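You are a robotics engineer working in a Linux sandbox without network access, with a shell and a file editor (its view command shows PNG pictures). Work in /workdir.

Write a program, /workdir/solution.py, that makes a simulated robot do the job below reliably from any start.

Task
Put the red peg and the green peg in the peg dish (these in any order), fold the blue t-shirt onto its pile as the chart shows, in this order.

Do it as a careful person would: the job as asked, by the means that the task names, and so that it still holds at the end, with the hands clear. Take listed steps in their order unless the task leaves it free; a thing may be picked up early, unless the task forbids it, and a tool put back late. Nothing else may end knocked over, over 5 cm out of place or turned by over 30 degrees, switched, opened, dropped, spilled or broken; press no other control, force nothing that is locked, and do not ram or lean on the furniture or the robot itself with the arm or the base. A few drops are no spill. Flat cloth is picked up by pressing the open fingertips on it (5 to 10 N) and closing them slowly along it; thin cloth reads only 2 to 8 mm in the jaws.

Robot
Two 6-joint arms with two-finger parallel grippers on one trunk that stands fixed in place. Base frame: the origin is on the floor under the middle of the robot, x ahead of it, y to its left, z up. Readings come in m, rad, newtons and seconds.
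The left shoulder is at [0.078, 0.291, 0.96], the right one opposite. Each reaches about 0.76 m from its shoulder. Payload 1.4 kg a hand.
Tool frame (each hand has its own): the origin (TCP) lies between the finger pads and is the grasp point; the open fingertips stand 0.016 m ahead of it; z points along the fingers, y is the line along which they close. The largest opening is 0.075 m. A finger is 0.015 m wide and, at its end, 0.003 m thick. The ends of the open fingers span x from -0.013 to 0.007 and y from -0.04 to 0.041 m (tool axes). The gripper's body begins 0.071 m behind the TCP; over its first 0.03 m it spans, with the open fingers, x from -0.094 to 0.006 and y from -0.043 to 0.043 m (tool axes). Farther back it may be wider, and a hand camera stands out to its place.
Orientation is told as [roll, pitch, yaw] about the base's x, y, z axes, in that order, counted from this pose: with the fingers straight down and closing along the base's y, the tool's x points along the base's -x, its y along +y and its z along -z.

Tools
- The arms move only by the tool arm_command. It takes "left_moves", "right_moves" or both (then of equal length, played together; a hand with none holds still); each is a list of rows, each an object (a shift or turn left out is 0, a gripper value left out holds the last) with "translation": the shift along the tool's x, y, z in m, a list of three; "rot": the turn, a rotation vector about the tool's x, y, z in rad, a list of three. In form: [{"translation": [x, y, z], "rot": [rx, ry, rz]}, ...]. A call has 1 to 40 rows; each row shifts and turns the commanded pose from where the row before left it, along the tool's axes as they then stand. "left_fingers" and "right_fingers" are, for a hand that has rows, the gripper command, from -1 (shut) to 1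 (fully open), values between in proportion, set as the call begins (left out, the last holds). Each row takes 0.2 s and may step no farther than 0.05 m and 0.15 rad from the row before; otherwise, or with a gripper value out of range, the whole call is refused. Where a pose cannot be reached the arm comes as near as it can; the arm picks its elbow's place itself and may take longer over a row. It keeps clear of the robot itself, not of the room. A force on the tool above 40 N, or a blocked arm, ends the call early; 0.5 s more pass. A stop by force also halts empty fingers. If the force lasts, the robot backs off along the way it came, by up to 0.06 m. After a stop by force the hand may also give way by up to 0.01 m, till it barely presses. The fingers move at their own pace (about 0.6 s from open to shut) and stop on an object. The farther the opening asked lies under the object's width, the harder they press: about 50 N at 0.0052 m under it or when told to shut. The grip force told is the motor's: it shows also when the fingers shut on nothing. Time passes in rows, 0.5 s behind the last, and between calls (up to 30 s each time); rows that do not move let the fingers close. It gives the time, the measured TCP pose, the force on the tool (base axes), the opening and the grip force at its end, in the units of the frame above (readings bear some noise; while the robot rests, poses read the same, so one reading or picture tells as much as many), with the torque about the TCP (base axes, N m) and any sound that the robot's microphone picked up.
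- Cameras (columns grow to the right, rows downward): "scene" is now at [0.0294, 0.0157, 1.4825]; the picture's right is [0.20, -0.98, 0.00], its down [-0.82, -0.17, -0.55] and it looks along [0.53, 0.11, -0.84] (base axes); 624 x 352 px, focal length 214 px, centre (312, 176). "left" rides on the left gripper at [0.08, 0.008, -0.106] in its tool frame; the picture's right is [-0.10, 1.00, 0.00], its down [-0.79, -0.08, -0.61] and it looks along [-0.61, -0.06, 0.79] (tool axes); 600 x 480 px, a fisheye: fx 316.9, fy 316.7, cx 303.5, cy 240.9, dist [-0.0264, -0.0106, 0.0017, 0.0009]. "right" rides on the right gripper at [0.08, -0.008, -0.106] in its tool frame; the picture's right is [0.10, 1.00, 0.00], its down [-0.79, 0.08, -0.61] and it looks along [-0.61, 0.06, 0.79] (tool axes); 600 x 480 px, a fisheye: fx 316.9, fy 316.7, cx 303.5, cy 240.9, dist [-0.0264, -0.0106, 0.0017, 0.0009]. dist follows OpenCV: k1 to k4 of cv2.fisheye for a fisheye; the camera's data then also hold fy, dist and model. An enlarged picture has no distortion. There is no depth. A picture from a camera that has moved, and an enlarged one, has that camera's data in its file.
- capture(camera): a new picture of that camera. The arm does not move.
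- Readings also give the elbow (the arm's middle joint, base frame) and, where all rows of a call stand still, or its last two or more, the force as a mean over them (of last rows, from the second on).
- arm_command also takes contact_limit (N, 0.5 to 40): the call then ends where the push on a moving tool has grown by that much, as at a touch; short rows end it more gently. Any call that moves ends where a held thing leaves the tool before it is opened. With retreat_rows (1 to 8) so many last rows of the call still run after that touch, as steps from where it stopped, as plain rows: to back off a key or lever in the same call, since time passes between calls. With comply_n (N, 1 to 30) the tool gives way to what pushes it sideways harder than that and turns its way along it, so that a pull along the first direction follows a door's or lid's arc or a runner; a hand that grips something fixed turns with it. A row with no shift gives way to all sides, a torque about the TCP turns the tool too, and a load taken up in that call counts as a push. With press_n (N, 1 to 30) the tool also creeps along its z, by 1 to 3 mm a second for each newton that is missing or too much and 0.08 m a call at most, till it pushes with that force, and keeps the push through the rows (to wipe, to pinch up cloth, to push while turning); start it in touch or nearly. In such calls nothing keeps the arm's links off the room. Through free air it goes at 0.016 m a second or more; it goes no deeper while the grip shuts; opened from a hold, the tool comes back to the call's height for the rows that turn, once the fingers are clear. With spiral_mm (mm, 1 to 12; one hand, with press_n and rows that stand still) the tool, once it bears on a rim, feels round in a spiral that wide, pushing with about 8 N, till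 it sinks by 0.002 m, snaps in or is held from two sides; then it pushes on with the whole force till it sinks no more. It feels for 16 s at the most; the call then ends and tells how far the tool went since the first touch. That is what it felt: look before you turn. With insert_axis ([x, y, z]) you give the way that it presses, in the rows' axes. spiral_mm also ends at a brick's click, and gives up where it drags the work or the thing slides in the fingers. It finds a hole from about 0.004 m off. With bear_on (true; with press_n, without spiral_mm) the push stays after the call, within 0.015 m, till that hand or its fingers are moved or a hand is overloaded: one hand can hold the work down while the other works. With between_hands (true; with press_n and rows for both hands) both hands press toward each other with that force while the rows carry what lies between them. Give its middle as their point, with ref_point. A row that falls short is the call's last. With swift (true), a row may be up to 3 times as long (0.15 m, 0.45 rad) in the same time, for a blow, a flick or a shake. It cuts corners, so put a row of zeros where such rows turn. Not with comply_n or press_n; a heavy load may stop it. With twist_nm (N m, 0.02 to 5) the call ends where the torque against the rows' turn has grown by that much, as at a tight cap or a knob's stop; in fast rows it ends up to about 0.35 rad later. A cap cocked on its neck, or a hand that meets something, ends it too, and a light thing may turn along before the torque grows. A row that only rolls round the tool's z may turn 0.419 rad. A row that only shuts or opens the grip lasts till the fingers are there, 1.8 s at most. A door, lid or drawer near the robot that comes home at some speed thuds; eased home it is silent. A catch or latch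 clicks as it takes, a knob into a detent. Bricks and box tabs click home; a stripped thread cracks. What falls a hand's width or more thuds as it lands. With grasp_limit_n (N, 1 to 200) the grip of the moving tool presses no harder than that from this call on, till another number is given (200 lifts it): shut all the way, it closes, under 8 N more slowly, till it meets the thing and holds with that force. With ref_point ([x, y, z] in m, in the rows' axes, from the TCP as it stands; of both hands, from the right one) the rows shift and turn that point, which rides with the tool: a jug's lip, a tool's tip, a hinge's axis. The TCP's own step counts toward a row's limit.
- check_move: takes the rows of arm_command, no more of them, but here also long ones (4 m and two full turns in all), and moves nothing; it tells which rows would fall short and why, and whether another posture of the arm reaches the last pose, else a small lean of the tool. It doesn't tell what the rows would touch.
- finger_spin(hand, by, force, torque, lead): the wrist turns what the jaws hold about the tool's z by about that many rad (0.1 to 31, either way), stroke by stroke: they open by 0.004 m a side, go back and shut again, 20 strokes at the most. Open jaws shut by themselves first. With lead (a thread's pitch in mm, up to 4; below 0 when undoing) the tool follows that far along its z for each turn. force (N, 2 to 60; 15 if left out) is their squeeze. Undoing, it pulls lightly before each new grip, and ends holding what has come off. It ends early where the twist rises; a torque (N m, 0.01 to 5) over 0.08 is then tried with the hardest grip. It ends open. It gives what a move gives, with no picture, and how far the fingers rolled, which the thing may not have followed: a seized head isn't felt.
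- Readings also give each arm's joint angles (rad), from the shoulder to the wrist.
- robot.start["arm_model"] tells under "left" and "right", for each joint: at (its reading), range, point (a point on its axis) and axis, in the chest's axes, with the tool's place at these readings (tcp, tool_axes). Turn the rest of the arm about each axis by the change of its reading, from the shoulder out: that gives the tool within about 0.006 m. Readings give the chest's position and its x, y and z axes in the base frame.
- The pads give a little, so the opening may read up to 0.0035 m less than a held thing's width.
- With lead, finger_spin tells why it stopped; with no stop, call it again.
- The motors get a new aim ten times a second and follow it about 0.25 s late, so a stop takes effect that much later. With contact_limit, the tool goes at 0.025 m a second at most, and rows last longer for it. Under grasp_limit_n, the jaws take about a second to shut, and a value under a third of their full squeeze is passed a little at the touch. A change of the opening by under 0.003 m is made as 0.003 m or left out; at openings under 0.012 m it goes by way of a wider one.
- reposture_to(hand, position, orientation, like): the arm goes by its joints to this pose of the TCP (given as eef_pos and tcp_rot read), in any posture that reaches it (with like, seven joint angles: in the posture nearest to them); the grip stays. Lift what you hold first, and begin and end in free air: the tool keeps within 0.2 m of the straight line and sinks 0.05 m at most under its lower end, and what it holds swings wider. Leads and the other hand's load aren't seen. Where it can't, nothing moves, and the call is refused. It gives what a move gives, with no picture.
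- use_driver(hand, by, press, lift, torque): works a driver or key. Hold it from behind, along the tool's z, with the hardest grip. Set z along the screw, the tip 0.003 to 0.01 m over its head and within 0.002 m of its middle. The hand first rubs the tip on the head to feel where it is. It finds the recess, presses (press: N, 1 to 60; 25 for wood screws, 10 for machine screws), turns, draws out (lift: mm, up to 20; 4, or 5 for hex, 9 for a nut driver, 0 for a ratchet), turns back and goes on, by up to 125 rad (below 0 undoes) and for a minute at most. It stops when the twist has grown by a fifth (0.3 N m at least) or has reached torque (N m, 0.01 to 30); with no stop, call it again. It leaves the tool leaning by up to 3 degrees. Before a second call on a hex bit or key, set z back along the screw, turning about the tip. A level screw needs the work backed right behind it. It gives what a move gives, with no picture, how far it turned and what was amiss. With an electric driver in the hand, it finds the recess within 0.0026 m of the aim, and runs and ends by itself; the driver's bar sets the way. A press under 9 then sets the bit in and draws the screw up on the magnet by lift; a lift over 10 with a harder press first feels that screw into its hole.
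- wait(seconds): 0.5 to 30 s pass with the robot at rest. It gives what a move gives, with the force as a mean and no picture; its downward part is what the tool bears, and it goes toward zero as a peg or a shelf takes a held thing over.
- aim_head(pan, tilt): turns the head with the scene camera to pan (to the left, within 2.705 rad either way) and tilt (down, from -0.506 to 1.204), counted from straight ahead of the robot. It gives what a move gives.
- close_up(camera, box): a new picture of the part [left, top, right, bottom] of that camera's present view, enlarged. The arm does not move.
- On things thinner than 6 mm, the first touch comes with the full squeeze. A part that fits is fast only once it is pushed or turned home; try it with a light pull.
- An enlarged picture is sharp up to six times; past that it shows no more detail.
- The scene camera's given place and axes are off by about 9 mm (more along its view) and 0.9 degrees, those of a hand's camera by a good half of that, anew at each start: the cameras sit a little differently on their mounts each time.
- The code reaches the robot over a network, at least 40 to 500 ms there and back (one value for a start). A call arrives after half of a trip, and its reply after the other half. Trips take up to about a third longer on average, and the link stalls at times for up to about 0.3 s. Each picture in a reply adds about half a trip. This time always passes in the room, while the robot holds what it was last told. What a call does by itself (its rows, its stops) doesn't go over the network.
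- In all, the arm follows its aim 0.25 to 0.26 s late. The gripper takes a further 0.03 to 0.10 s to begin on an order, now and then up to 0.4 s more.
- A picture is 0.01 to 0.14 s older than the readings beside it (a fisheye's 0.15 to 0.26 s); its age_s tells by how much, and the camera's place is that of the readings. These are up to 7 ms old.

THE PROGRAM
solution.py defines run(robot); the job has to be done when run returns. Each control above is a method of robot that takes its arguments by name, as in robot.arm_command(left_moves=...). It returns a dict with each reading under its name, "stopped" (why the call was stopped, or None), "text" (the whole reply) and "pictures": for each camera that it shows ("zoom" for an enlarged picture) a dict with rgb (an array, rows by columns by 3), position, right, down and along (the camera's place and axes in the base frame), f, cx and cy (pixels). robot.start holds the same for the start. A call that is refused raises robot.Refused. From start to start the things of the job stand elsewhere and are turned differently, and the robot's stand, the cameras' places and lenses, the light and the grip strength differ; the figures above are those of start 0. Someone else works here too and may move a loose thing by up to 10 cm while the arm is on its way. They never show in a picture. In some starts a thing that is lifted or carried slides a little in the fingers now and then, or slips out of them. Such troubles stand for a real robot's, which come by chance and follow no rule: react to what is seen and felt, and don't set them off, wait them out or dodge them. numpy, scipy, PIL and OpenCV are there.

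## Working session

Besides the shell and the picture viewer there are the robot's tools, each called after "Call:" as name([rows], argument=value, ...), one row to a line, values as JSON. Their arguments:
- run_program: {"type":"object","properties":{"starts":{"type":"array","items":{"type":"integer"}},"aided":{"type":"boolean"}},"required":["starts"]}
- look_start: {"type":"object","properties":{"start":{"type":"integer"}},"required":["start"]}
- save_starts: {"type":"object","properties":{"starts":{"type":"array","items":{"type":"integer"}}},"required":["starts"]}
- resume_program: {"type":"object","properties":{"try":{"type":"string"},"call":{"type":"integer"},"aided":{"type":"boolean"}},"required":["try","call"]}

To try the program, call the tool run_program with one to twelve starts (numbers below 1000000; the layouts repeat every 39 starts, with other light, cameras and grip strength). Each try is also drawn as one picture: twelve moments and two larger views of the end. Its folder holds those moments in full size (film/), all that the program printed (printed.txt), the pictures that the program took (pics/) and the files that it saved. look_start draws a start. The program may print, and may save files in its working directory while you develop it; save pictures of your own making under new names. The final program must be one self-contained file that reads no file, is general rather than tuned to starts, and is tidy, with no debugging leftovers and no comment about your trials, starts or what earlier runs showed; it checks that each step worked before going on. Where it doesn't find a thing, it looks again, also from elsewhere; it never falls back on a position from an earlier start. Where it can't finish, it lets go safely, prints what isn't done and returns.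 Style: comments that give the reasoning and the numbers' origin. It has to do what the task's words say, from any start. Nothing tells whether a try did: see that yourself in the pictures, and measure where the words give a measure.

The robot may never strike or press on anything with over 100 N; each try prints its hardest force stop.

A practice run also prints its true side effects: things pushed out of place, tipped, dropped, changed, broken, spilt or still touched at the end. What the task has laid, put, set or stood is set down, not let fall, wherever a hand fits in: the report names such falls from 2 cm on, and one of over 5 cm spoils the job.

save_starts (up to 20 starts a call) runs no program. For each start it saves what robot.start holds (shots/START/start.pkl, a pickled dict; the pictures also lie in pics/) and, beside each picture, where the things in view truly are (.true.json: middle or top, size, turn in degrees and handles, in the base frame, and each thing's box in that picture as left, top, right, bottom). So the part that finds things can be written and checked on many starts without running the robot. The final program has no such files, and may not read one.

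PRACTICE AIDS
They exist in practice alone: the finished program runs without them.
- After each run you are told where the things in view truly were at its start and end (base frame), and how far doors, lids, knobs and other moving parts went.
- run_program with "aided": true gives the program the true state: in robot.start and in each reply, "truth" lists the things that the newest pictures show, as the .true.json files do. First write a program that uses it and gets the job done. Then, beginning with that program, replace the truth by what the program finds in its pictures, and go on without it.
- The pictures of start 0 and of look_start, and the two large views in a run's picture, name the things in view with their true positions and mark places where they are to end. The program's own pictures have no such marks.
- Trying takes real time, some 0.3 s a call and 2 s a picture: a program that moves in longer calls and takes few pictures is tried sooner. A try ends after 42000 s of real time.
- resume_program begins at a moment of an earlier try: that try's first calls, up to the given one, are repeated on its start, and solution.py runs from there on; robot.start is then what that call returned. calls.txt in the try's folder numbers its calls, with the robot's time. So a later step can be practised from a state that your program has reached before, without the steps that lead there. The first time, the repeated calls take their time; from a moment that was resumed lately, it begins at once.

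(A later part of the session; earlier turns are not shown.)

```bash
cd /workdir; cat p/e_arms.py p/c_plan.py
```

```text
# ---------------------------------------------------------------- the robot
# Each joint trails its command by LAG_BIAS +- LAG_FRICTION (rad), by the way it last turned.
LAG_BIAS = np.array([0.0, 0.003, -0.005, 0.004, -0.001, 0.0])
LAG_FRICTION = np.array([0.004, 0.012, 0.011, 0.008, 0.006, 0.006])
PARK = np.array([inverse(hand, np.array([0.162, 0.473 * SIDE[hand], 1.024]),
                         tool_axes(1.05 * SIDE[hand], 0.2)) for hand in BOTH])


class Body:
    """Arms and cameras: plays joint paths as rows, and takes pictures."""

    def __init__(self, robot):
        self.robot, self.reading, self.room = robot, robot.start, Room()
        self.aim = self.joints()              # what the arms were last told
        self.refusal = ''                     # the reply to the last rows, if the robot cut them short
        self.mounts = ([], [])                # measured errors of the hand cameras' places
        self.offsets = ([np.zeros(2)], [np.zeros(2)])   # where a hand found things, less where the head did
        self.pinched = [DOWN, DOWN]           # tool axes in which the held cloth lies untwisted
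        for hand in BOTH:
            self._correct_mount(hand, View(robot.start['pictures'][HANDS[hand]]))

    def pose(self, hand):
        axes = Rotation.from_euler('xyz', self.reading[HANDS[hand] + '_tcp_rot']).as_matrix() @ DOWN
        return self.reading[HANDS[hand] + '_eef_pos'] + TIP * axes[:, 2], axes

    def joints(self):
        return np.array([inverse(hand, *self.pose(hand)) for hand in BOTH])

    def tip(self, hand):
        return self.pose(hand)[0]

    def offset(self, hand):
        """Where this hand finds things, less where the head sees them."""
        return np.median(self.offsets[hand][-5:], 0)

    def opening(self, hand):
        return self.reading[HANDS[hand] + '_gripper_width']

    def force(self, hand):
        return np.array(self.reading[HANDS[hand] + '_contact_force'])

    def _send(self, path, hands, opening, **options):
        call = {}
        for hand in hands:
            tip, axes, _ = forward(hand, np.vstack([self.aim[hand], path[:, hand]]))
            back = np.swapaxes(axes[:-1], 1, 2)
            shifts = (back @ np.diff(tip - TIP * axes[..., 2], axis=0)[..., None])[..., 0]
            turns = Rotation.from_matrix(back @ axes[1:]).as_rotvec()
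            call[HANDS[hand] + '_moves'] = [{'translation': shift, 'rot': turn} for shift, turn
                                            in zip(shifts.tolist(), turns.tolist())]
            if opening is not None:
                call[HANDS[hand] + '_fingers'] = float(2 * opening / FULL_OPENING - 1)
        self.reading = self.robot.arm_command(**call, **options)
        # After a stop the robot counts on from where the arms are.
        self.refusal = self.reading['text'] if 'hand out of reach' in self.reading['text'] else ''
        done = not (self.reading['stopped'] or self.refusal)
        self.aim[hands] = (path[-1] if done else self.joints())[hands]
        for hand in hands if self.refusal else []:
            self._settle(hand)
        return done

    def _settle(self, hand):
        """Make the present pose the commanded one, which is unknown after rows that fell short."""
        self.aim[hand], name = self.joints()[hand], HANDS[hand]
        with contextlib.suppress(self.robot.Refused):
            self.reading = self.robot.reposture_to(hand=name, position=self.reading[name + '_eef_pos'],
                                                   orientation=self.reading[name + '_tcp_rot'])

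    def play(self, path, hands, speed=0.24, opening=None, **options):
        """Follow a joint path from where the arms are, at one speed or one for each of its legs.

        False if a stop ended it.
        """
        hands, path = list(hands), np.array(path)
        path[1:] += LAG_BIAS + LAG_FRICTION * np.tanh(np.diff(path, axis=0) / 0.008)
        path[0] = self.aim
        knots = np.arange(len(path))
        fine = np.linspace(0, knots[-1], 8 * knots[-1] + 1)

        def along(where):
            return np.apply_along_axis(lambda q: np.interp(where, knots, q), 0, path)

        tip, axes, _ = forward(np.array(hands), along(fine)[:, hands])
        # A row lasts 0.2 s, and may shift 0.05 m and turn 0.15 rad, or three times that if swift.
        swift = np.max(speed) > 0.245
        shift = length(np.diff(tip - TIP * axes[..., 2], axis=0))
        shift /= 0.2 * np.repeat(speed * np.ones(knots[-1]), 8)[:, None]
        turn = length(np.diff(axes, axis=0).reshape(len(fine) - 1, -1, 9)) / np.sqrt(2)
        rows = np.r_[0, np.cumsum(np.maximum(shift, turn / (0.3 if swift else 0.14)).max(1) + 1e-6)]
        path = along(np.interp(np.linspace(0, rows[-1], int(rows[-1]) + 2)[1:], rows, fine))
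        if swift:
            options['swift'] = True
        return all(self._send(path[k:k + 40], hands, opening, **options)
                   for k in range(0, len(path), 40))

    def fingers(self, hands, opening, **options):
        """Open or shut the jaws. Rows that creep by a hair take less time than one that stands still."""
        self._send(self.aim + 0.0004 * np.array([1, -1, 0])[:, None, None], list(hands), opening, **options)

    def lead(self, tracks, twist=0.1, turns=None, **options):
        """Lead the tips through {hand: points}; twist tells how firmly they keep their axes."""
        path, fault = plan_carry(self.room, self.joints(), tracks, turns, twist)
        note('lead fault', fault)  #dev
        while not self.play(path, tracks, **options) and self.refusal and self._keep_wider():
            passed = np.argmin(sum(length(track - self.tip(hand)) for hand, track in tracks.items()))
            rest = {hand: track[min(passed + 1, len(track) - 1):] for hand, track in tracks.items()}
            path, options = plan_carry(self.room, self.joints(), rest)[0], {'speed': 0.15}
        self.room.wider[:] = 0

    def _keep_wider(self):
        """After a stop, keep farther from the other arm if that was in the way, else from the room."""
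        self.room.wider[int('other arm' in self.refusal)] += 1.5 * MARGIN
        return self.room.wider.sum() < 4 * MARGIN

    def press(self, targets, force, opening=None):
        """Bring the tips down to {hand: point} and push on what is there with about that force.

        The soft arm is commanded past the point; where the surface proves to be lower than
        reckoned, the force falls short and the push is renewed from where the hand has got to.
        """
        tracks = {hand: point + np.outer([0.025, 0.012, 0], UP) for hand, point in targets.items()}
        path, fault = plan_carry(self.room, self.joints(), tracks, twist=0.1)
        note('press fault', fault)  #dev
        hands, speed = list(targets), [0.2, 0.1, 0.04, 0.05]        # a faster touch is a knock
        for _ in range(3):
            pushed = [pressing(hand, path[-1, hand], force) for hand in BOTH]
            self.play([*path, pushed], hands, speed, opening)
            hands = [hand for hand in hands if not 0.75 * force < self.force(hand)[2] < force + 6]
            if not hands:
                break
            path, speed = self.joints()[None], 0.05

    def transit(self, goals, speed=0.45, **options):
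        """Go to joint goals {hand: q} through free air; after a stop, by a wider way."""
        while True:
            path, fault = plan_transit(self.room, self.joints(), goals)
            note('transit fault', fault)  #dev
            done = fault < 2 * MARGIN and self.play(path, goals, speed, **options)
            if done or not self._keep_wider():
                break
        self.room.wider[:] = 0
        if not done:
            raise Blocked('there is no free way for the arms')

    def park(self, hands=BOTH, **options):
        """Take the hands out of the scene camera's view."""
        away = {hand: PARK[hand] for hand in hands if np.abs(self.aim[hand] - PARK[hand]).max() > 0.1}
        if away:
            self.transit(away, **options)

    def scene(self, region=None):
        """A picture from the head, enlarged to some points on the table if they are given."""
        if region is None:
            self.wide = View(self.robot.capture(camera='scene')['pictures']['scene'])
            return self.wide
        pixels, size = self.wide.pixels(at_height(region, TABLE)), self.wide.rgb.shape[1::-1]
        box = np.clip([pixels.min(0), pixels.max(0)], 0, size).astype(int)
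        return View(self.robot.close_up(camera='scene', box=box.ravel().tolist())['pictures']['zoom'])

    def hand_view(self, hand):
        """A picture from a hand, in which places compare well with that hand's readings."""
        picture = self.robot.capture(camera=HANDS[hand])['pictures'][HANDS[hand]]
        return self._correct_mount(hand, View(picture))

    def _correct_mount(self, hand, view):
        """Shift the camera so that it sees the two fingertips where they are."""
        tip, axes = self.pose(hand)
        dark = (view.light < np.log(75)) & ~view.blue
        labels = cv2.connectedComponents(cv2.medianBlur(dark.astype(np.uint8), 5))[1]
        column, row = view.pixels(tip - 0.096 * axes[:, 2]).astype(int)
        gripper = dark & (labels == np.bincount(labels[row - 30:row, column - 40:column + 40].ravel(),
                                                dark[row - 30:row, column - 40:column + 40].ravel()).argmax())
        view.hidden = cv2.dilate((gripper | (view.light < np.log(16))).astype(np.uint8), np.ones((9, 9))) > 0
        half = self.opening(hand) / 2 + 0.0015
        tips = tip + np.array([[0.005, -half, 0], [0.005, half, 0]]) @ axes.T
        expected, seen = view.pixels(tips), []
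        for column, row in expected.astype(int):
            rows, columns = np.nonzero(gripper[row - 45:row + 40, column - 35:column + 35])
            if len(rows) and 0 < rows.min() and np.count_nonzero(rows < rows.min() + 8) < 90:
                seen.append([column - 35 + columns[rows < rows.min() + 3].mean(), row - 45 + rows.min()])
        if half > 0.018 and len(seen) == 2 and length(np.diff(seen - expected, axis=0)[0]) < 16:
            rays = view.rays(seen)
            off_ray = np.eye(3) - rays[:, :, None] * rays[:, None, :]
            self.mounts[hand].append(axes.T @ np.linalg.solve(
                off_ray.sum(0) + 0.02 * np.eye(3), np.einsum('kij,kj', off_ray, tips - view.position)))
            note('mount', hand, self.mounts[hand][-1] * 1000)  #dev
        if self.mounts[hand]:
            view.position += axes @ np.median(self.mounts[hand], 0)
        return view


# ---------------------------------------------------------------- maps and motion planning
CELL = 0.002                                     # side of a map cell, m
MAP_ORIGIN, MAP_SHAPE = np.array([-0.1, -0.9]), (550, 900)     # rows along x, columns along y
MAP_POINTS = MAP_ORIGIN + CELL * np.stack(np.indices(MAP_SHAPE), -1)
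# The trunk's shoulder plate, with the 0.017 m that the robot itself keeps from it.
PLATE = np.array([[-0.3, -0.427, 0.853], [0.174, 0.427, 0.912]])
MARGIN = 0.012                                   # covers the arms' lag and reading errors
BOTH = np.array([LEFT, RIGHT])


def sample(field, xy):
    cells = np.moveaxis((np.asarray(xy)[..., :2] - MAP_ORIGIN) / CELL, -1, 0)
    flat = ndimage.map_coordinates(field, cells.reshape(2, -1), float, order=1, mode='nearest')
    return flat.reshape(cells.shape[1:])


def distance_to(mask):
    """Distance of each map cell from a region, below zero inside it."""
    outside, inside = (cv2.distanceTransform(m.astype(np.uint8), cv2.DIST_L2, 5)
                       for m in (mask == 0, mask != 0))
    return np.clip((outside - inside) * CELL, -1, 1)


def box_distance(excess):
    return length(np.maximum(excess, 0)) + np.minimum(excess.max(-1), 0)


class Room:
    """What the arms keep clear of: table, trunk, and named blocks that stand on the table."""

    def __init__(self):
        self.blocks = {}
        self.touched = None               # the block that is being worked on, and is not avoided
        self.wider = np.zeros(2)          # further distance to keep from the room, and between the arms

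    def put(self, name, mask, top):
        self.blocks[name] = (distance_to(mask), top)

    @contextlib.contextmanager
    def touching(self, name):
        self.touched = name
        try:
            yield
        finally:
            self.touched = None

    def clearance(self, balls):
        """Free space round each ball; the two finger balls may touch the table."""
        free = box_distance(np.abs(balls - PLATE.mean(0)) - np.ptp(PLATE, axis=0) / 2)
        free[..., 2:] = np.minimum(free[..., 2:], balls[..., 2:, 2] - TABLE)
        for name, (field, top) in self.blocks.items():
            if name != self.touched:
                free = np.minimum(free, box_distance(np.stack([sample(field, balls), balls[..., 2] - top], -1)))
        return free - RADII


def arm_gaps(a, b):
    """Free space between each ball of one arm and each of the other."""
    square = (np.sum(a * a, -1)[..., :, None] + np.sum(b * b, -1)[..., None, :]
              - 2 * a @ np.swapaxes(b, -1, -2))
    return np.sqrt(np.maximum(square, 0)) - ARM_RADII[:, None] - ARM_RADII


def refine(room, path, fixed, points, axes, pull, twist):
    """Bend a joint path (steps, hands, joints) toward wanted tips and axes (Gauss-Newton).

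    pull and twist weigh the points and axes; what is marked fixed stays. The weights put
    joint ranges and clearance first, then the points, the axes and smoothness. Returns the
    path and its worst fault in metres: a point missed, or a ball far inside the margin.
    """
    steps = len(path)
    loose = np.repeat(~fixed.ravel(), 6)
    change = np.diff(np.eye(steps), axis=0)
    smooth = np.kron(0.03 ** 2 * change.T @ change, np.diag([1, 1, 1, 0.4, 0.4, 0.3] * 2))
    probes = 1e-4 * np.vstack([np.zeros(12), np.eye(12)]).reshape(13, 1, 2, 6)

    def errors(q, wider=room.wider):
        tip, now, balls = forward(BOTH, q)
        gaps = arm_gaps(balls[..., 0, :, :], balls[..., 1, :, :]) - wider[1]
        free = np.minimum(room.clearance(balls) - wider[0], np.stack([gaps.min(-1), gaps.min(-2)], -2))
        turn = (now - axes) * twist[..., None, None]
        return np.concatenate([pull[..., None] * (tip - points), 2 * np.minimum(free - MARGIN, 0),
                               turn[..., 1], turn[..., 2],
                               2 * (q - np.clip(q, JOINT_MIN, JOINT_MAX))], -1)

    def cost(q):
        return np.sum(errors(q) ** 2) + q.ravel() @ smooth @ q.ravel()

    worst, damping = cost(path), 1e-3
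    for _ in range(30):
        error = errors(path + probes).reshape(13, steps, -1)
        slope = np.moveaxis(error[1:] - error[0], 0, 1) / 1e-4
        normal = smooth.copy()
        for k, block in enumerate(slope @ np.swapaxes(slope, 1, 2)):
            normal[12 * k:12 * k + 12, 12 * k:12 * k + 12] += block
        descent = -(slope @ error[0][..., None]).ravel() - smooth @ path.ravel()
        normal, before = normal[np.ix_(loose, loose)], worst
        for _ in range(7):
            trial = path.copy()
            trial.reshape(-1)[loose] += np.linalg.solve(normal + damping * np.eye(len(normal)),
                                                        descent[loose])
            if (value := cost(trial)) < worst:
                path, worst, damping = trial, value, damping / 4
                break
            damping = damping * 6 + 1e-5
        if before - worst < 0.003 * before:
            break
    path = np.where(fixed[..., None], path, np.clip(path, JOINT_MIN - 0.02, JOINT_MAX + 0.02))
    error = errors(path, (0, 0))
    fault = np.maximum(length(error[..., :3]) * (pull >= 1), -error[..., 3:3 + len(RADII)].min(-1) / 2)
    return path, np.max(fault * ~fixed)


def plan_transit(room, start, goals, height=TABLE + 0.115):
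    """A path to joint goals {hand: q} that climbs steeply and crosses above the heap."""
    end = np.array([goals.get(hand, start[hand]) for hand in BOTH])
    share = 0.5 - 0.5 * np.cos(np.linspace(0, np.pi, 14))
    path = start + share[:, None, None] * (end - start)
    points, axes, _ = forward(BOTH, path)
    ramps = [points[k, :, 2] + 3 * length((points - points[k])[..., :2]) for k in (0, -1)]
    points[..., 2] = np.maximum(points[..., 2], np.minimum(height, np.minimum(*ramps)))
    fixed = np.tile([hand not in goals for hand in BOTH], (len(path), 1))
    fixed[[0, -1]] = True
    weights = np.ones(fixed.shape)
    return refine(room, path, fixed, points, axes, 0.2 * weights, 0.01 * weights)


def plan_carry(room, start, tracks, turns=None, twist=0.012):
    """A path on which tips follow {hand: points} and keep their axes, or take on {hand: axes}."""
    steps = 1 + len(next(iter(tracks.values())))
    path = np.tile(start, (steps, 1, 1))
    points, axes, _ = forward(BOTH, path)
    fixed = np.ones((steps, 2), bool)
    for hand, track in tracks.items():
        points[1:, hand], fixed[1:, hand] = track, False
    for hand, end in (turns or {}).items():
        if end.ndim == 2:
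            turn = Rotation.from_matrix(end @ axes[0, hand].T).as_rotvec()
            end = Rotation.from_rotvec(np.linspace(0 * turn, turn, steps)[1:]).as_matrix() @ axes[0, hand]
        axes[1:, hand] = end
    weights = np.ones(fixed.shape)
    # The search ends in the nearest hollow, so it begins at the wanted poses, or else at the start.
    wanted = np.clip(np.unwrap(inverse(BOTH, points, axes), axis=0), JOINT_MIN, JOINT_MAX)
    best = refine(room, np.where(fixed[..., None], path, wanted), fixed, points, axes, weights, twist * weights)
    if best[1] > MARGIN / 2:
        best = min(best, refine(room, path, fixed, points, axes, weights, twist * weights), key=lambda plan: plan[1])
    return best


def grips(room, hand, point, closing, slack, max_tilt, later=None):
    """Poses with both fingertips level at a point, best first: their costs and joints.

    closing is the wanted direction of the jaws' travel, and slack how far it may be off;
    max_tilt is passed only where nothing else reaches.
    later is a place that the hand should also reach with that grip, and its turn on the way.
    """
    off, flip, tilt = (a.ravel() for a in np.meshgrid(
        np.linspace(-1, 1, 15), (-0.5 * np.pi, 0.5 * np.pi), np.linspace(-1, 1, 19) * (max_tilt + 0.225)))
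    axes = tool_axes(closing + off * slack + flip, tilt)
    tip = point + 0.007 * np.abs(np.sin(tilt))[:, None] * UP
    q = inverse(hand, np.stack([tip, tip + 0.04 * UP]), axes)
    spare = np.minimum(q - JOINT_MIN, JOINT_MAX - q).min((0, 2))
    free = room.clearance(forward(hand, q[0])[2]).min(-1)
    cost = (0.5 * off ** 2 + 4 * tilt ** 2 + 25 * beyond(np.abs(tilt) - max_tilt) + 0.05 * q[0, :, 5] ** 2
            + 2 * beyond(0.15 - spare) + 30 * beyond(2 * MARGIN - free) + 100 * beyond(MARGIN - free))
    if later is not None:
        then = inverse(hand, later[0], turned(axes, later[1]))
        cost += 15 * length(forward(hand, then)[0] - later[0]) + 3 * beyond(np.abs(then[:, 5]) - JOINT_MAX[5])
    order = [k for k in np.argsort(cost) if spare[k] > 0 and free[k] > MARGIN / 2]
    return cost[order], q[0, order]


def shifted(hand, q, by):
    """The joints for the pose of q moved by a vector."""
    tip, axes, _ = forward(hand, q)
    return inverse(hand, tip + by, axes)


def best_pair(options, rises, wider):
    """Of each hand's grips the cheapest two that keep the arms apart, also when lifted by their rises."""
    if not all(len(cost) for cost, _ in options):
        return None
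    costs, poses = zip(*([a[::len(a) // 130 + 1] for a in option] for option in options))
    balls = [forward(hand, np.stack([q, shifted(hand, q, rises[hand] * UP)], 1))[2].astype(np.float32)
             for hand, q in enumerate(poses)]
    gap = np.array([arm_gaps(left, balls[RIGHT]).min((1, 2, 3)) for left in balls[LEFT]]) - wider
    cost = costs[LEFT][:, None] + costs[RIGHT] + 15 * beyond(0.035 - gap) + 100 * beyond(MARGIN - gap)
    i, j = np.unravel_index(np.argmin(np.where(gap > 0, cost, np.inf)), cost.shape)
    return (poses[LEFT][i], poses[RIGHT][j]) if gap[i, j] > 0 else None
```

```bash
cd /workdir; cat p/a_head.py p/d_see.py; cat tools/prog.py tools/load.py
```

```text
"""Put two pegs in their dish, then fold a crumpled t-shirt onto its pile."""
import contextlib
import itertools

import cv2
import numpy as np
from scipy import ndimage
from scipy.spatial.transform import Rotation

TABLE = 0.74                       # height of the table top, m
UP = np.array([0.0, 0.0, 1.0])
HANDS = ('left', 'right')
LEFT, RIGHT = 0, 1


class Trouble(Exception):
    """A step that cannot be done."""


class Slip(Trouble):
    """A step that went wrong, and is worth another try."""


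class Blocked(Slip):
    """A pose that the arms did not get to."""


def length(v):
    return np.sqrt(np.einsum('...i,...i', v, v))


def unit(v):
    return v / (length(v)[..., None] + 1e-12)


def heading(angle):
    return np.stack([np.cos(angle), np.sin(angle)], -1)


def bearing(v):
    return np.arctan2(v[..., 1], v[..., 0])


def across(v):
    """The level vector v turned a quarter to the left."""
    return np.stack([-v[..., 1], v[..., 0]], -1)


def beyond(values):
    return np.maximum(values, 0)


def wrap(angle, period=2 * np.pi):
    return (angle + period / 2) % period - period / 2


def at_height(xy, z):
    xy = np.asarray(xy)[..., :2]
    return np.concatenate([xy, np.broadcast_to(z, xy.shape[:-1])[..., None]], -1)


# ---------------------------------------------------------------- seeing
class View:
    """One picture: its geometry, and the colour classes of its pixels."""

    def __init__(self, picture):
        self.rgb = np.asarray(picture['rgb'])
        self.position = np.array(picture['position'], float)
        self.axes = np.array([picture[k] for k in ('right', 'down', 'along')], float)
        self.focal = np.array([picture['f'], picture.get('fy', picture['f'])])
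        self.centre = np.array([picture['cx'], picture['cy']])
        self.fisheye = picture['dist'] if picture.get('model') == 'fisheye' else None
        # Logarithms of colour ratios do not change with shade; the 6 calms dark pixels.
        red, green, blue = np.moveaxis(
            np.log(cv2.GaussianBlur(self.rgb.astype(np.float32), (0, 0), 0.7) + 6), -1, 0)
        r, b = red - green, blue - green
        self.warmth, self.light = r - b, np.maximum(np.maximum(red, green), blue)
        self.vivid = np.abs(r)
        # Wood reads r = 0 to 0.2 and b = -0.1 to -0.4; each limit is about half way to a thing.
        lit = self.light > np.log(30)
        self.red = lit & (r + 0.5 * b > 0.25) & (r > 0.35)
        self.green = lit & (r < -0.12) & (b < -0.2) & (r + b < -0.5)
        self.yellow = lit & (b < -0.9) & (np.abs(r - 0.1) < 0.3)
        self.blue = lit & (b - r > 0.42) & (b > 0.08)
        # The printed sun is paler than the dish, but has blue all round it.
        within_blue = ndimage.binary_fill_holes(ndimage.binary_dilation(self.blue, iterations=2))
        self.sun = within_blue & (b < -0.55) & (np.abs(r - 0.1) < 0.3)

    def _radius(self, angle):
        if self.fisheye is None:
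            return np.tan(np.minimum(angle, 1.5))
        return angle * np.polyval(np.r_[self.fisheye[::-1], 1], angle ** 2)

    def pixels(self, points):
        local = (points - self.position) @ self.axes.T
        off_axis = length(local[..., :2]) + 1e-9
        scale = self._radius(np.arctan2(off_axis, local[..., 2])) / off_axis
        return self.centre + self.focal * local[..., :2] * scale[..., None]

    def rays(self, pixels):
        offset = (np.asarray(pixels, float) - self.centre) / self.focal
        table = np.linspace(0, 1.4, 400)
        angle = np.interp(length(offset), self._radius(table), table)
        return at_height(unit(offset) * np.sin(angle)[..., None], np.cos(angle)) @ self.axes

    def cast(self, pixels, z):
        """Where the pixels' rays meet the level z."""
        rays = self.rays(pixels)
        return (self.position + rays * (z - self.position[2]) / np.minimum(rays[..., 2:], -0.02))[..., :2]

    def on_level(self, z, *images, points=MAP_POINTS):
        """Pixel images laid out as maps, as if all they show lay at the level z."""
        where = np.clip(self.pixels(at_height(points, z)), -9, 9999).astype(np.float32)
        maps = [cv2.remap(image.astype(np.float32), where, None, cv2.INTER_LINEAR) for image in images]
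        return [m > 0.5 if image.dtype == bool else m for m, image in zip(maps, images)]


def disc(radius):
    return cv2.getStructuringElement(cv2.MORPH_ELLIPSE, (2 * round(radius / CELL) + 1,) * 2)


def grown(mask, by):
    """A map region grown by some metres, or shrunk if they are below zero."""
    return (cv2.dilate if by > 0 else cv2.erode)(mask.astype(np.uint8), disc(abs(by))) > 0


def area(mask):
    return np.count_nonzero(mask) * CELL ** 2


def parts(mask, least):
    """The connected parts of a map region that cover at least some square metres, largest first."""
    _, labels, facts, _ = cv2.connectedComponentsWithStats(mask.astype(np.uint8))
    sizes = facts[1:, cv2.CC_STAT_AREA] * CELL ** 2
    return [labels == k + 1 for k in np.argsort(-sizes) if sizes[k] >= least]


def outline(mask):
    """The outer border of a region's largest part, anticlockwise, in metres."""
    borders = cv2.findContours(mask.astype(np.uint8), cv2.RETR_EXTERNAL, cv2.CHAIN_APPROX_NONE)[0]
    return MAP_ORIGIN + CELL * max(borders, key=cv2.contourArea)[:, 0, ::-1]


def polygon(corners):
    cells = np.round(16 * (np.asarray(corners) - MAP_ORIGIN) / CELL).astype(np.int32)
    return cv2.fillPoly(np.zeros(MAP_SHAPE, np.uint8), [cells[:, ::-1]], 1, shift=4) > 0


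def hull(mask):
    return polygon(cv2.convexHull(MAP_POINTS[mask].astype(np.float32))[:, 0])


def rectangle(mask):
    """Middle, size (short, long) and direction of the long side of the least box round a region."""
    middle, size, degrees = cv2.minAreaRect(MAP_POINTS[mask].astype(np.float32))
    return np.array(middle), np.sort(size), np.radians(degrees + 90 * (size[0] < size[1]))


def box_of(mask, up):
    """Middle, direction, width and length of a boxy region that lies within 0.35 rad of a direction.

    The outermost 2 % at each side do not count, so that a small tip does not move the box.
    """
    ups = heading(bearing(up) + np.linspace(-0.35, 0.35, 71))
    axes = np.stack([across(ups), ups], 1)
    low, high = np.percentile(axes @ MAP_POINTS[mask].T, [2, 98], axis=-1)
    best = np.argmin(ndimage.uniform_filter1d(np.prod(high - low, -1), 7))
    return (low + high)[best] / 2 @ axes[best], ups[best], *(high - low)[best] / 0.96


def straight_side(mask, outward):
    """A point on the longest straight piece of a region's border that faces about outward,
    that piece's own normal, and its length."""
    border = outline(mask)
    normals = -across(unit(np.roll(border, -5, 0) - np.roll(border, 5, 0)))
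    border = border[(normals @ outward > 0.85) & ((border - MAP_POINTS[mask].mean(0)) @ outward > 0)]
    if len(border) < 10:
        return MAP_POINTS[mask].mean(0), outward, 0.0
    reach = heading(bearing(outward) + np.linspace(-0.3, 0.3, 41)) @ border.T
    on_line = (np.abs(reach[:, ::3, None] - reach[:, None]) < 0.004).reshape(-1, len(border))
    points = border[on_line[np.argmax(on_line.sum(1))]]
    normal = np.linalg.eigh(np.cov(points.T))[1][:, 0]
    normal *= np.sign(normal @ outward)
    return points.mean(0) + CELL / 2 * normal, normal, len(points) * CELL


def along_border(corners, step):
    """Points at even steps on the lines through some corners."""
    way = np.r_[0, np.cumsum(length(np.diff(corners, axis=0)))]
    return np.stack([np.interp(np.arange(0, way[-1], step), way, a) for a in np.transpose(corners)], -1)


def fit_shape(mask, shape, middle, angle, span, swing):
    """Shift and turn points, from a guessed pose, till they lie on a region's border.

    Returns their root mean square distance from it, and the pose. No point counts for more
    than 0.02 m, so that a part may be hidden or touch something else.
    """
    field = np.minimum(np.abs(distance_to(mask)), 0.02) ** 2
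    for span, step, swing, turns in ((span, 0.012, swing, 21), (0.014, 0.002, swing / 8, 11)):
        steps = np.arange(-span, span + 1e-6, step)
        middles = middle + np.stack(np.meshgrid(steps, steps), -1).reshape(-1, 2)
        angles = angle + np.linspace(-swing, swing, turns)
        misfit = np.array([sample(field, middles[:, None] + shape @ [way, across(way)]).mean(1)
                           for way in heading(angles)])
        i, j = np.unravel_index(np.argmin(misfit), misfit.shape)
        middle, angle = middles[j], angles[i]
    return np.sqrt(misfit.min()), middle, angle


def cloth_map(view, z=TABLE):
    """Map of the blue cloth, with its print: all that is less warm than wood between blue."""
    blue, warmth, light = view.on_level(z, view.blue, view.warmth, view.light)
    blue = grown(grown(blue, -0.002), 0.002)
    closed = grown(grown(blue, 0.016), -0.016)
    ring = grown(closed, 0.03) & ~closed & (light > np.log(90))
    if not ring.any():
        return blue
    pale = (warmth < np.median(warmth[ring]) - 0.2) & (light > np.log(90))
    return ndimage.binary_fill_holes(blue | closed & pale)


def find_front(view, things):
    """Map of how far each cell lies behind the table's front edge.

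    The edge is the longest straight step from dim to bright that has all things behind it.
    If none shows, the table reaches under the trunk.
    """
    light = cv2.GaussianBlur(view.on_level(TABLE, view.light)[0], (0, 0), 2)
    seen = ~grown((light < np.log(85)) | things, 0.014) & (length(MAP_POINTS - [0.3, 0]) < 0.65)
    slope = np.stack(np.gradient(light), -1)
    seen &= length(slope) > 0.008
    points, slope, held = MAP_POINTS[seen], unit(slope[seen]), MAP_POINTS[things][::20]
    best = (0.3 * 0.004 / CELL ** 2, heading(0.0), 0.1)      # an edge shows for 0.3 m at least
    for inward in heading(np.radians(np.arange(-70, 70, 0.5))):
        along = slope @ inward
        votes, steps = np.histogram(points @ inward, 200, (-0.2, 0.6),
                                    weights=np.sign(along) * (np.abs(along) > 0.95))
        votes = np.convolve(votes, [0.25, 0.5, 0.25], 'same') * (steps[1:] < np.min(held @ inward) + 0.02)
        if votes.max() > best[0]:
            best = (votes.max(), inward, steps[np.argmax(votes) + 1])
    return MAP_POINTS @ best[1] - best[2]


def find_chart(view, things, depth):
    """Map of the chart, which stands on the table and is less warm in colour than the wood."""
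    warmth, light = (cv2.medianBlur(m, 5) for m in view.on_level(TABLE, view.warmth, view.light))
    ring = grown(things, 0.05) & ~grown(things, 0.025) & (depth > 0.02) & (light > np.log(90))
    pale = ((warmth < np.median(warmth[ring]) - 0.12) & (light > np.median(light[ring]) - 0.3)
            & (np.abs(depth - 0.47) < 0.27) & ~grown(things, 0.01) & (length(MAP_POINTS) < 1.0))
    writing = np.abs(cv2.Laplacian(light, cv2.CV_32F))
    found = parts(grown(grown(pale, 0.008), -0.028), 0.004)
    if not found:
        return np.zeros(MAP_SHAPE, bool)
    return hull(grown(max(found, key=lambda part: writing[part].sum()), 0.022))


def find_cloths(view):
    """Maps of the broad blue things within reach, from left to right."""
    blue = cloth_map(view) & (length(MAP_POINTS - [0.1, 0]) < 0.85)
    cores = parts(grown(blue, -0.024), 0.0005)
    found = [grown(core, 0.04) & blue for core in cores if length(MAP_POINTS[core].mean(0)) < 0.85]
    return sorted(found, key=lambda part: -MAP_POINTS[part][:, 1].mean())


def find_prints(view, z):
    """The suns of face-up shirts: where each is, and the direction from the waves under it to it."""
    yellow, blue, light = view.on_level(z, view.sun, view.blue, view.light)
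    white = ~blue & ~yellow & (light > np.log(110)) & grown(cloth_map(view, z), -0.006)
    prints = []
    for part in parts(grown(yellow, -0.004), 0.0002):
        sun = MAP_POINTS[part].mean(0)
        waves = MAP_POINTS[white & (np.abs(length(MAP_POINTS - sun) - 0.07) < 0.022)]
        if len(waves) > 30:
            prints.append((sun, bearing(sun - waves.mean(0))))
    return prints


def dish_map(view, z):
    """Map of the yellow dish as if it lay at the level z; empty if it does not show."""
    yellow = grown(grown(view.on_level(z, view.yellow)[0], 0.006), -0.006)
    found = parts(yellow & (length(MAP_POINTS) < 1.0), 0.006)
    return hull(found[0]) if found else np.zeros(MAP_SHAPE, bool)


def find_dish(view):
    """Map of the yellow dish at the height of its rim, or None."""
    dish = dish_map(view, TABLE + 0.025)
    return dish if dish.any() else None


import glob,sys,json,numpy as np,cv2
sys.path.insert(0,'/workdir/tools')
from load import load
from sheet import sheet
np.set_printoptions(precision=3,suppress=True,linewidth=200)
def source(upto='z'): return ''.join(open(f).read() for f in sorted(glob.glob('/workdir/p/[a-z]_*.py')) if f.split('/')[-1][0]<=upto)
def use(g,upto='z'): exec(compile(source(upto),'prog','exec'),g)
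def things(n): return sum((json.load(open(f'/workdir/shots/{n%39}/pics/000_{c}.true.json'))['things'] for c in ('scene','left','right')),[])
def clear():
    out={}
    for d in sorted(glob.glob('/workdir/runs/005*')+glob.glob('/workdir/runs/009*')):
        out[int(d.split('start')[1])]=sorted(glob.glob(d+'/pics/*_scene.png'))[1]
    return out
def show(m): 
    m=m if m.ndim==3 else np.repeat(m[...,None].astype(np.uint8)*255,3,2)
    return np.ascontiguousarray(m[::-1,::-1,::-1])
import json, glob, numpy as np, cv2, sys
sys.path.insert(0,'/workdir/src')
def load(f):
    c=json.load(open(f[:-4]+'.json'))
    for k in ('position','right','down','along','dist'):
        if k in c: c[k]=np.array(c[k])
    c['rgb']=cv2.imread(f)[...,::-1].copy()
    return c
```

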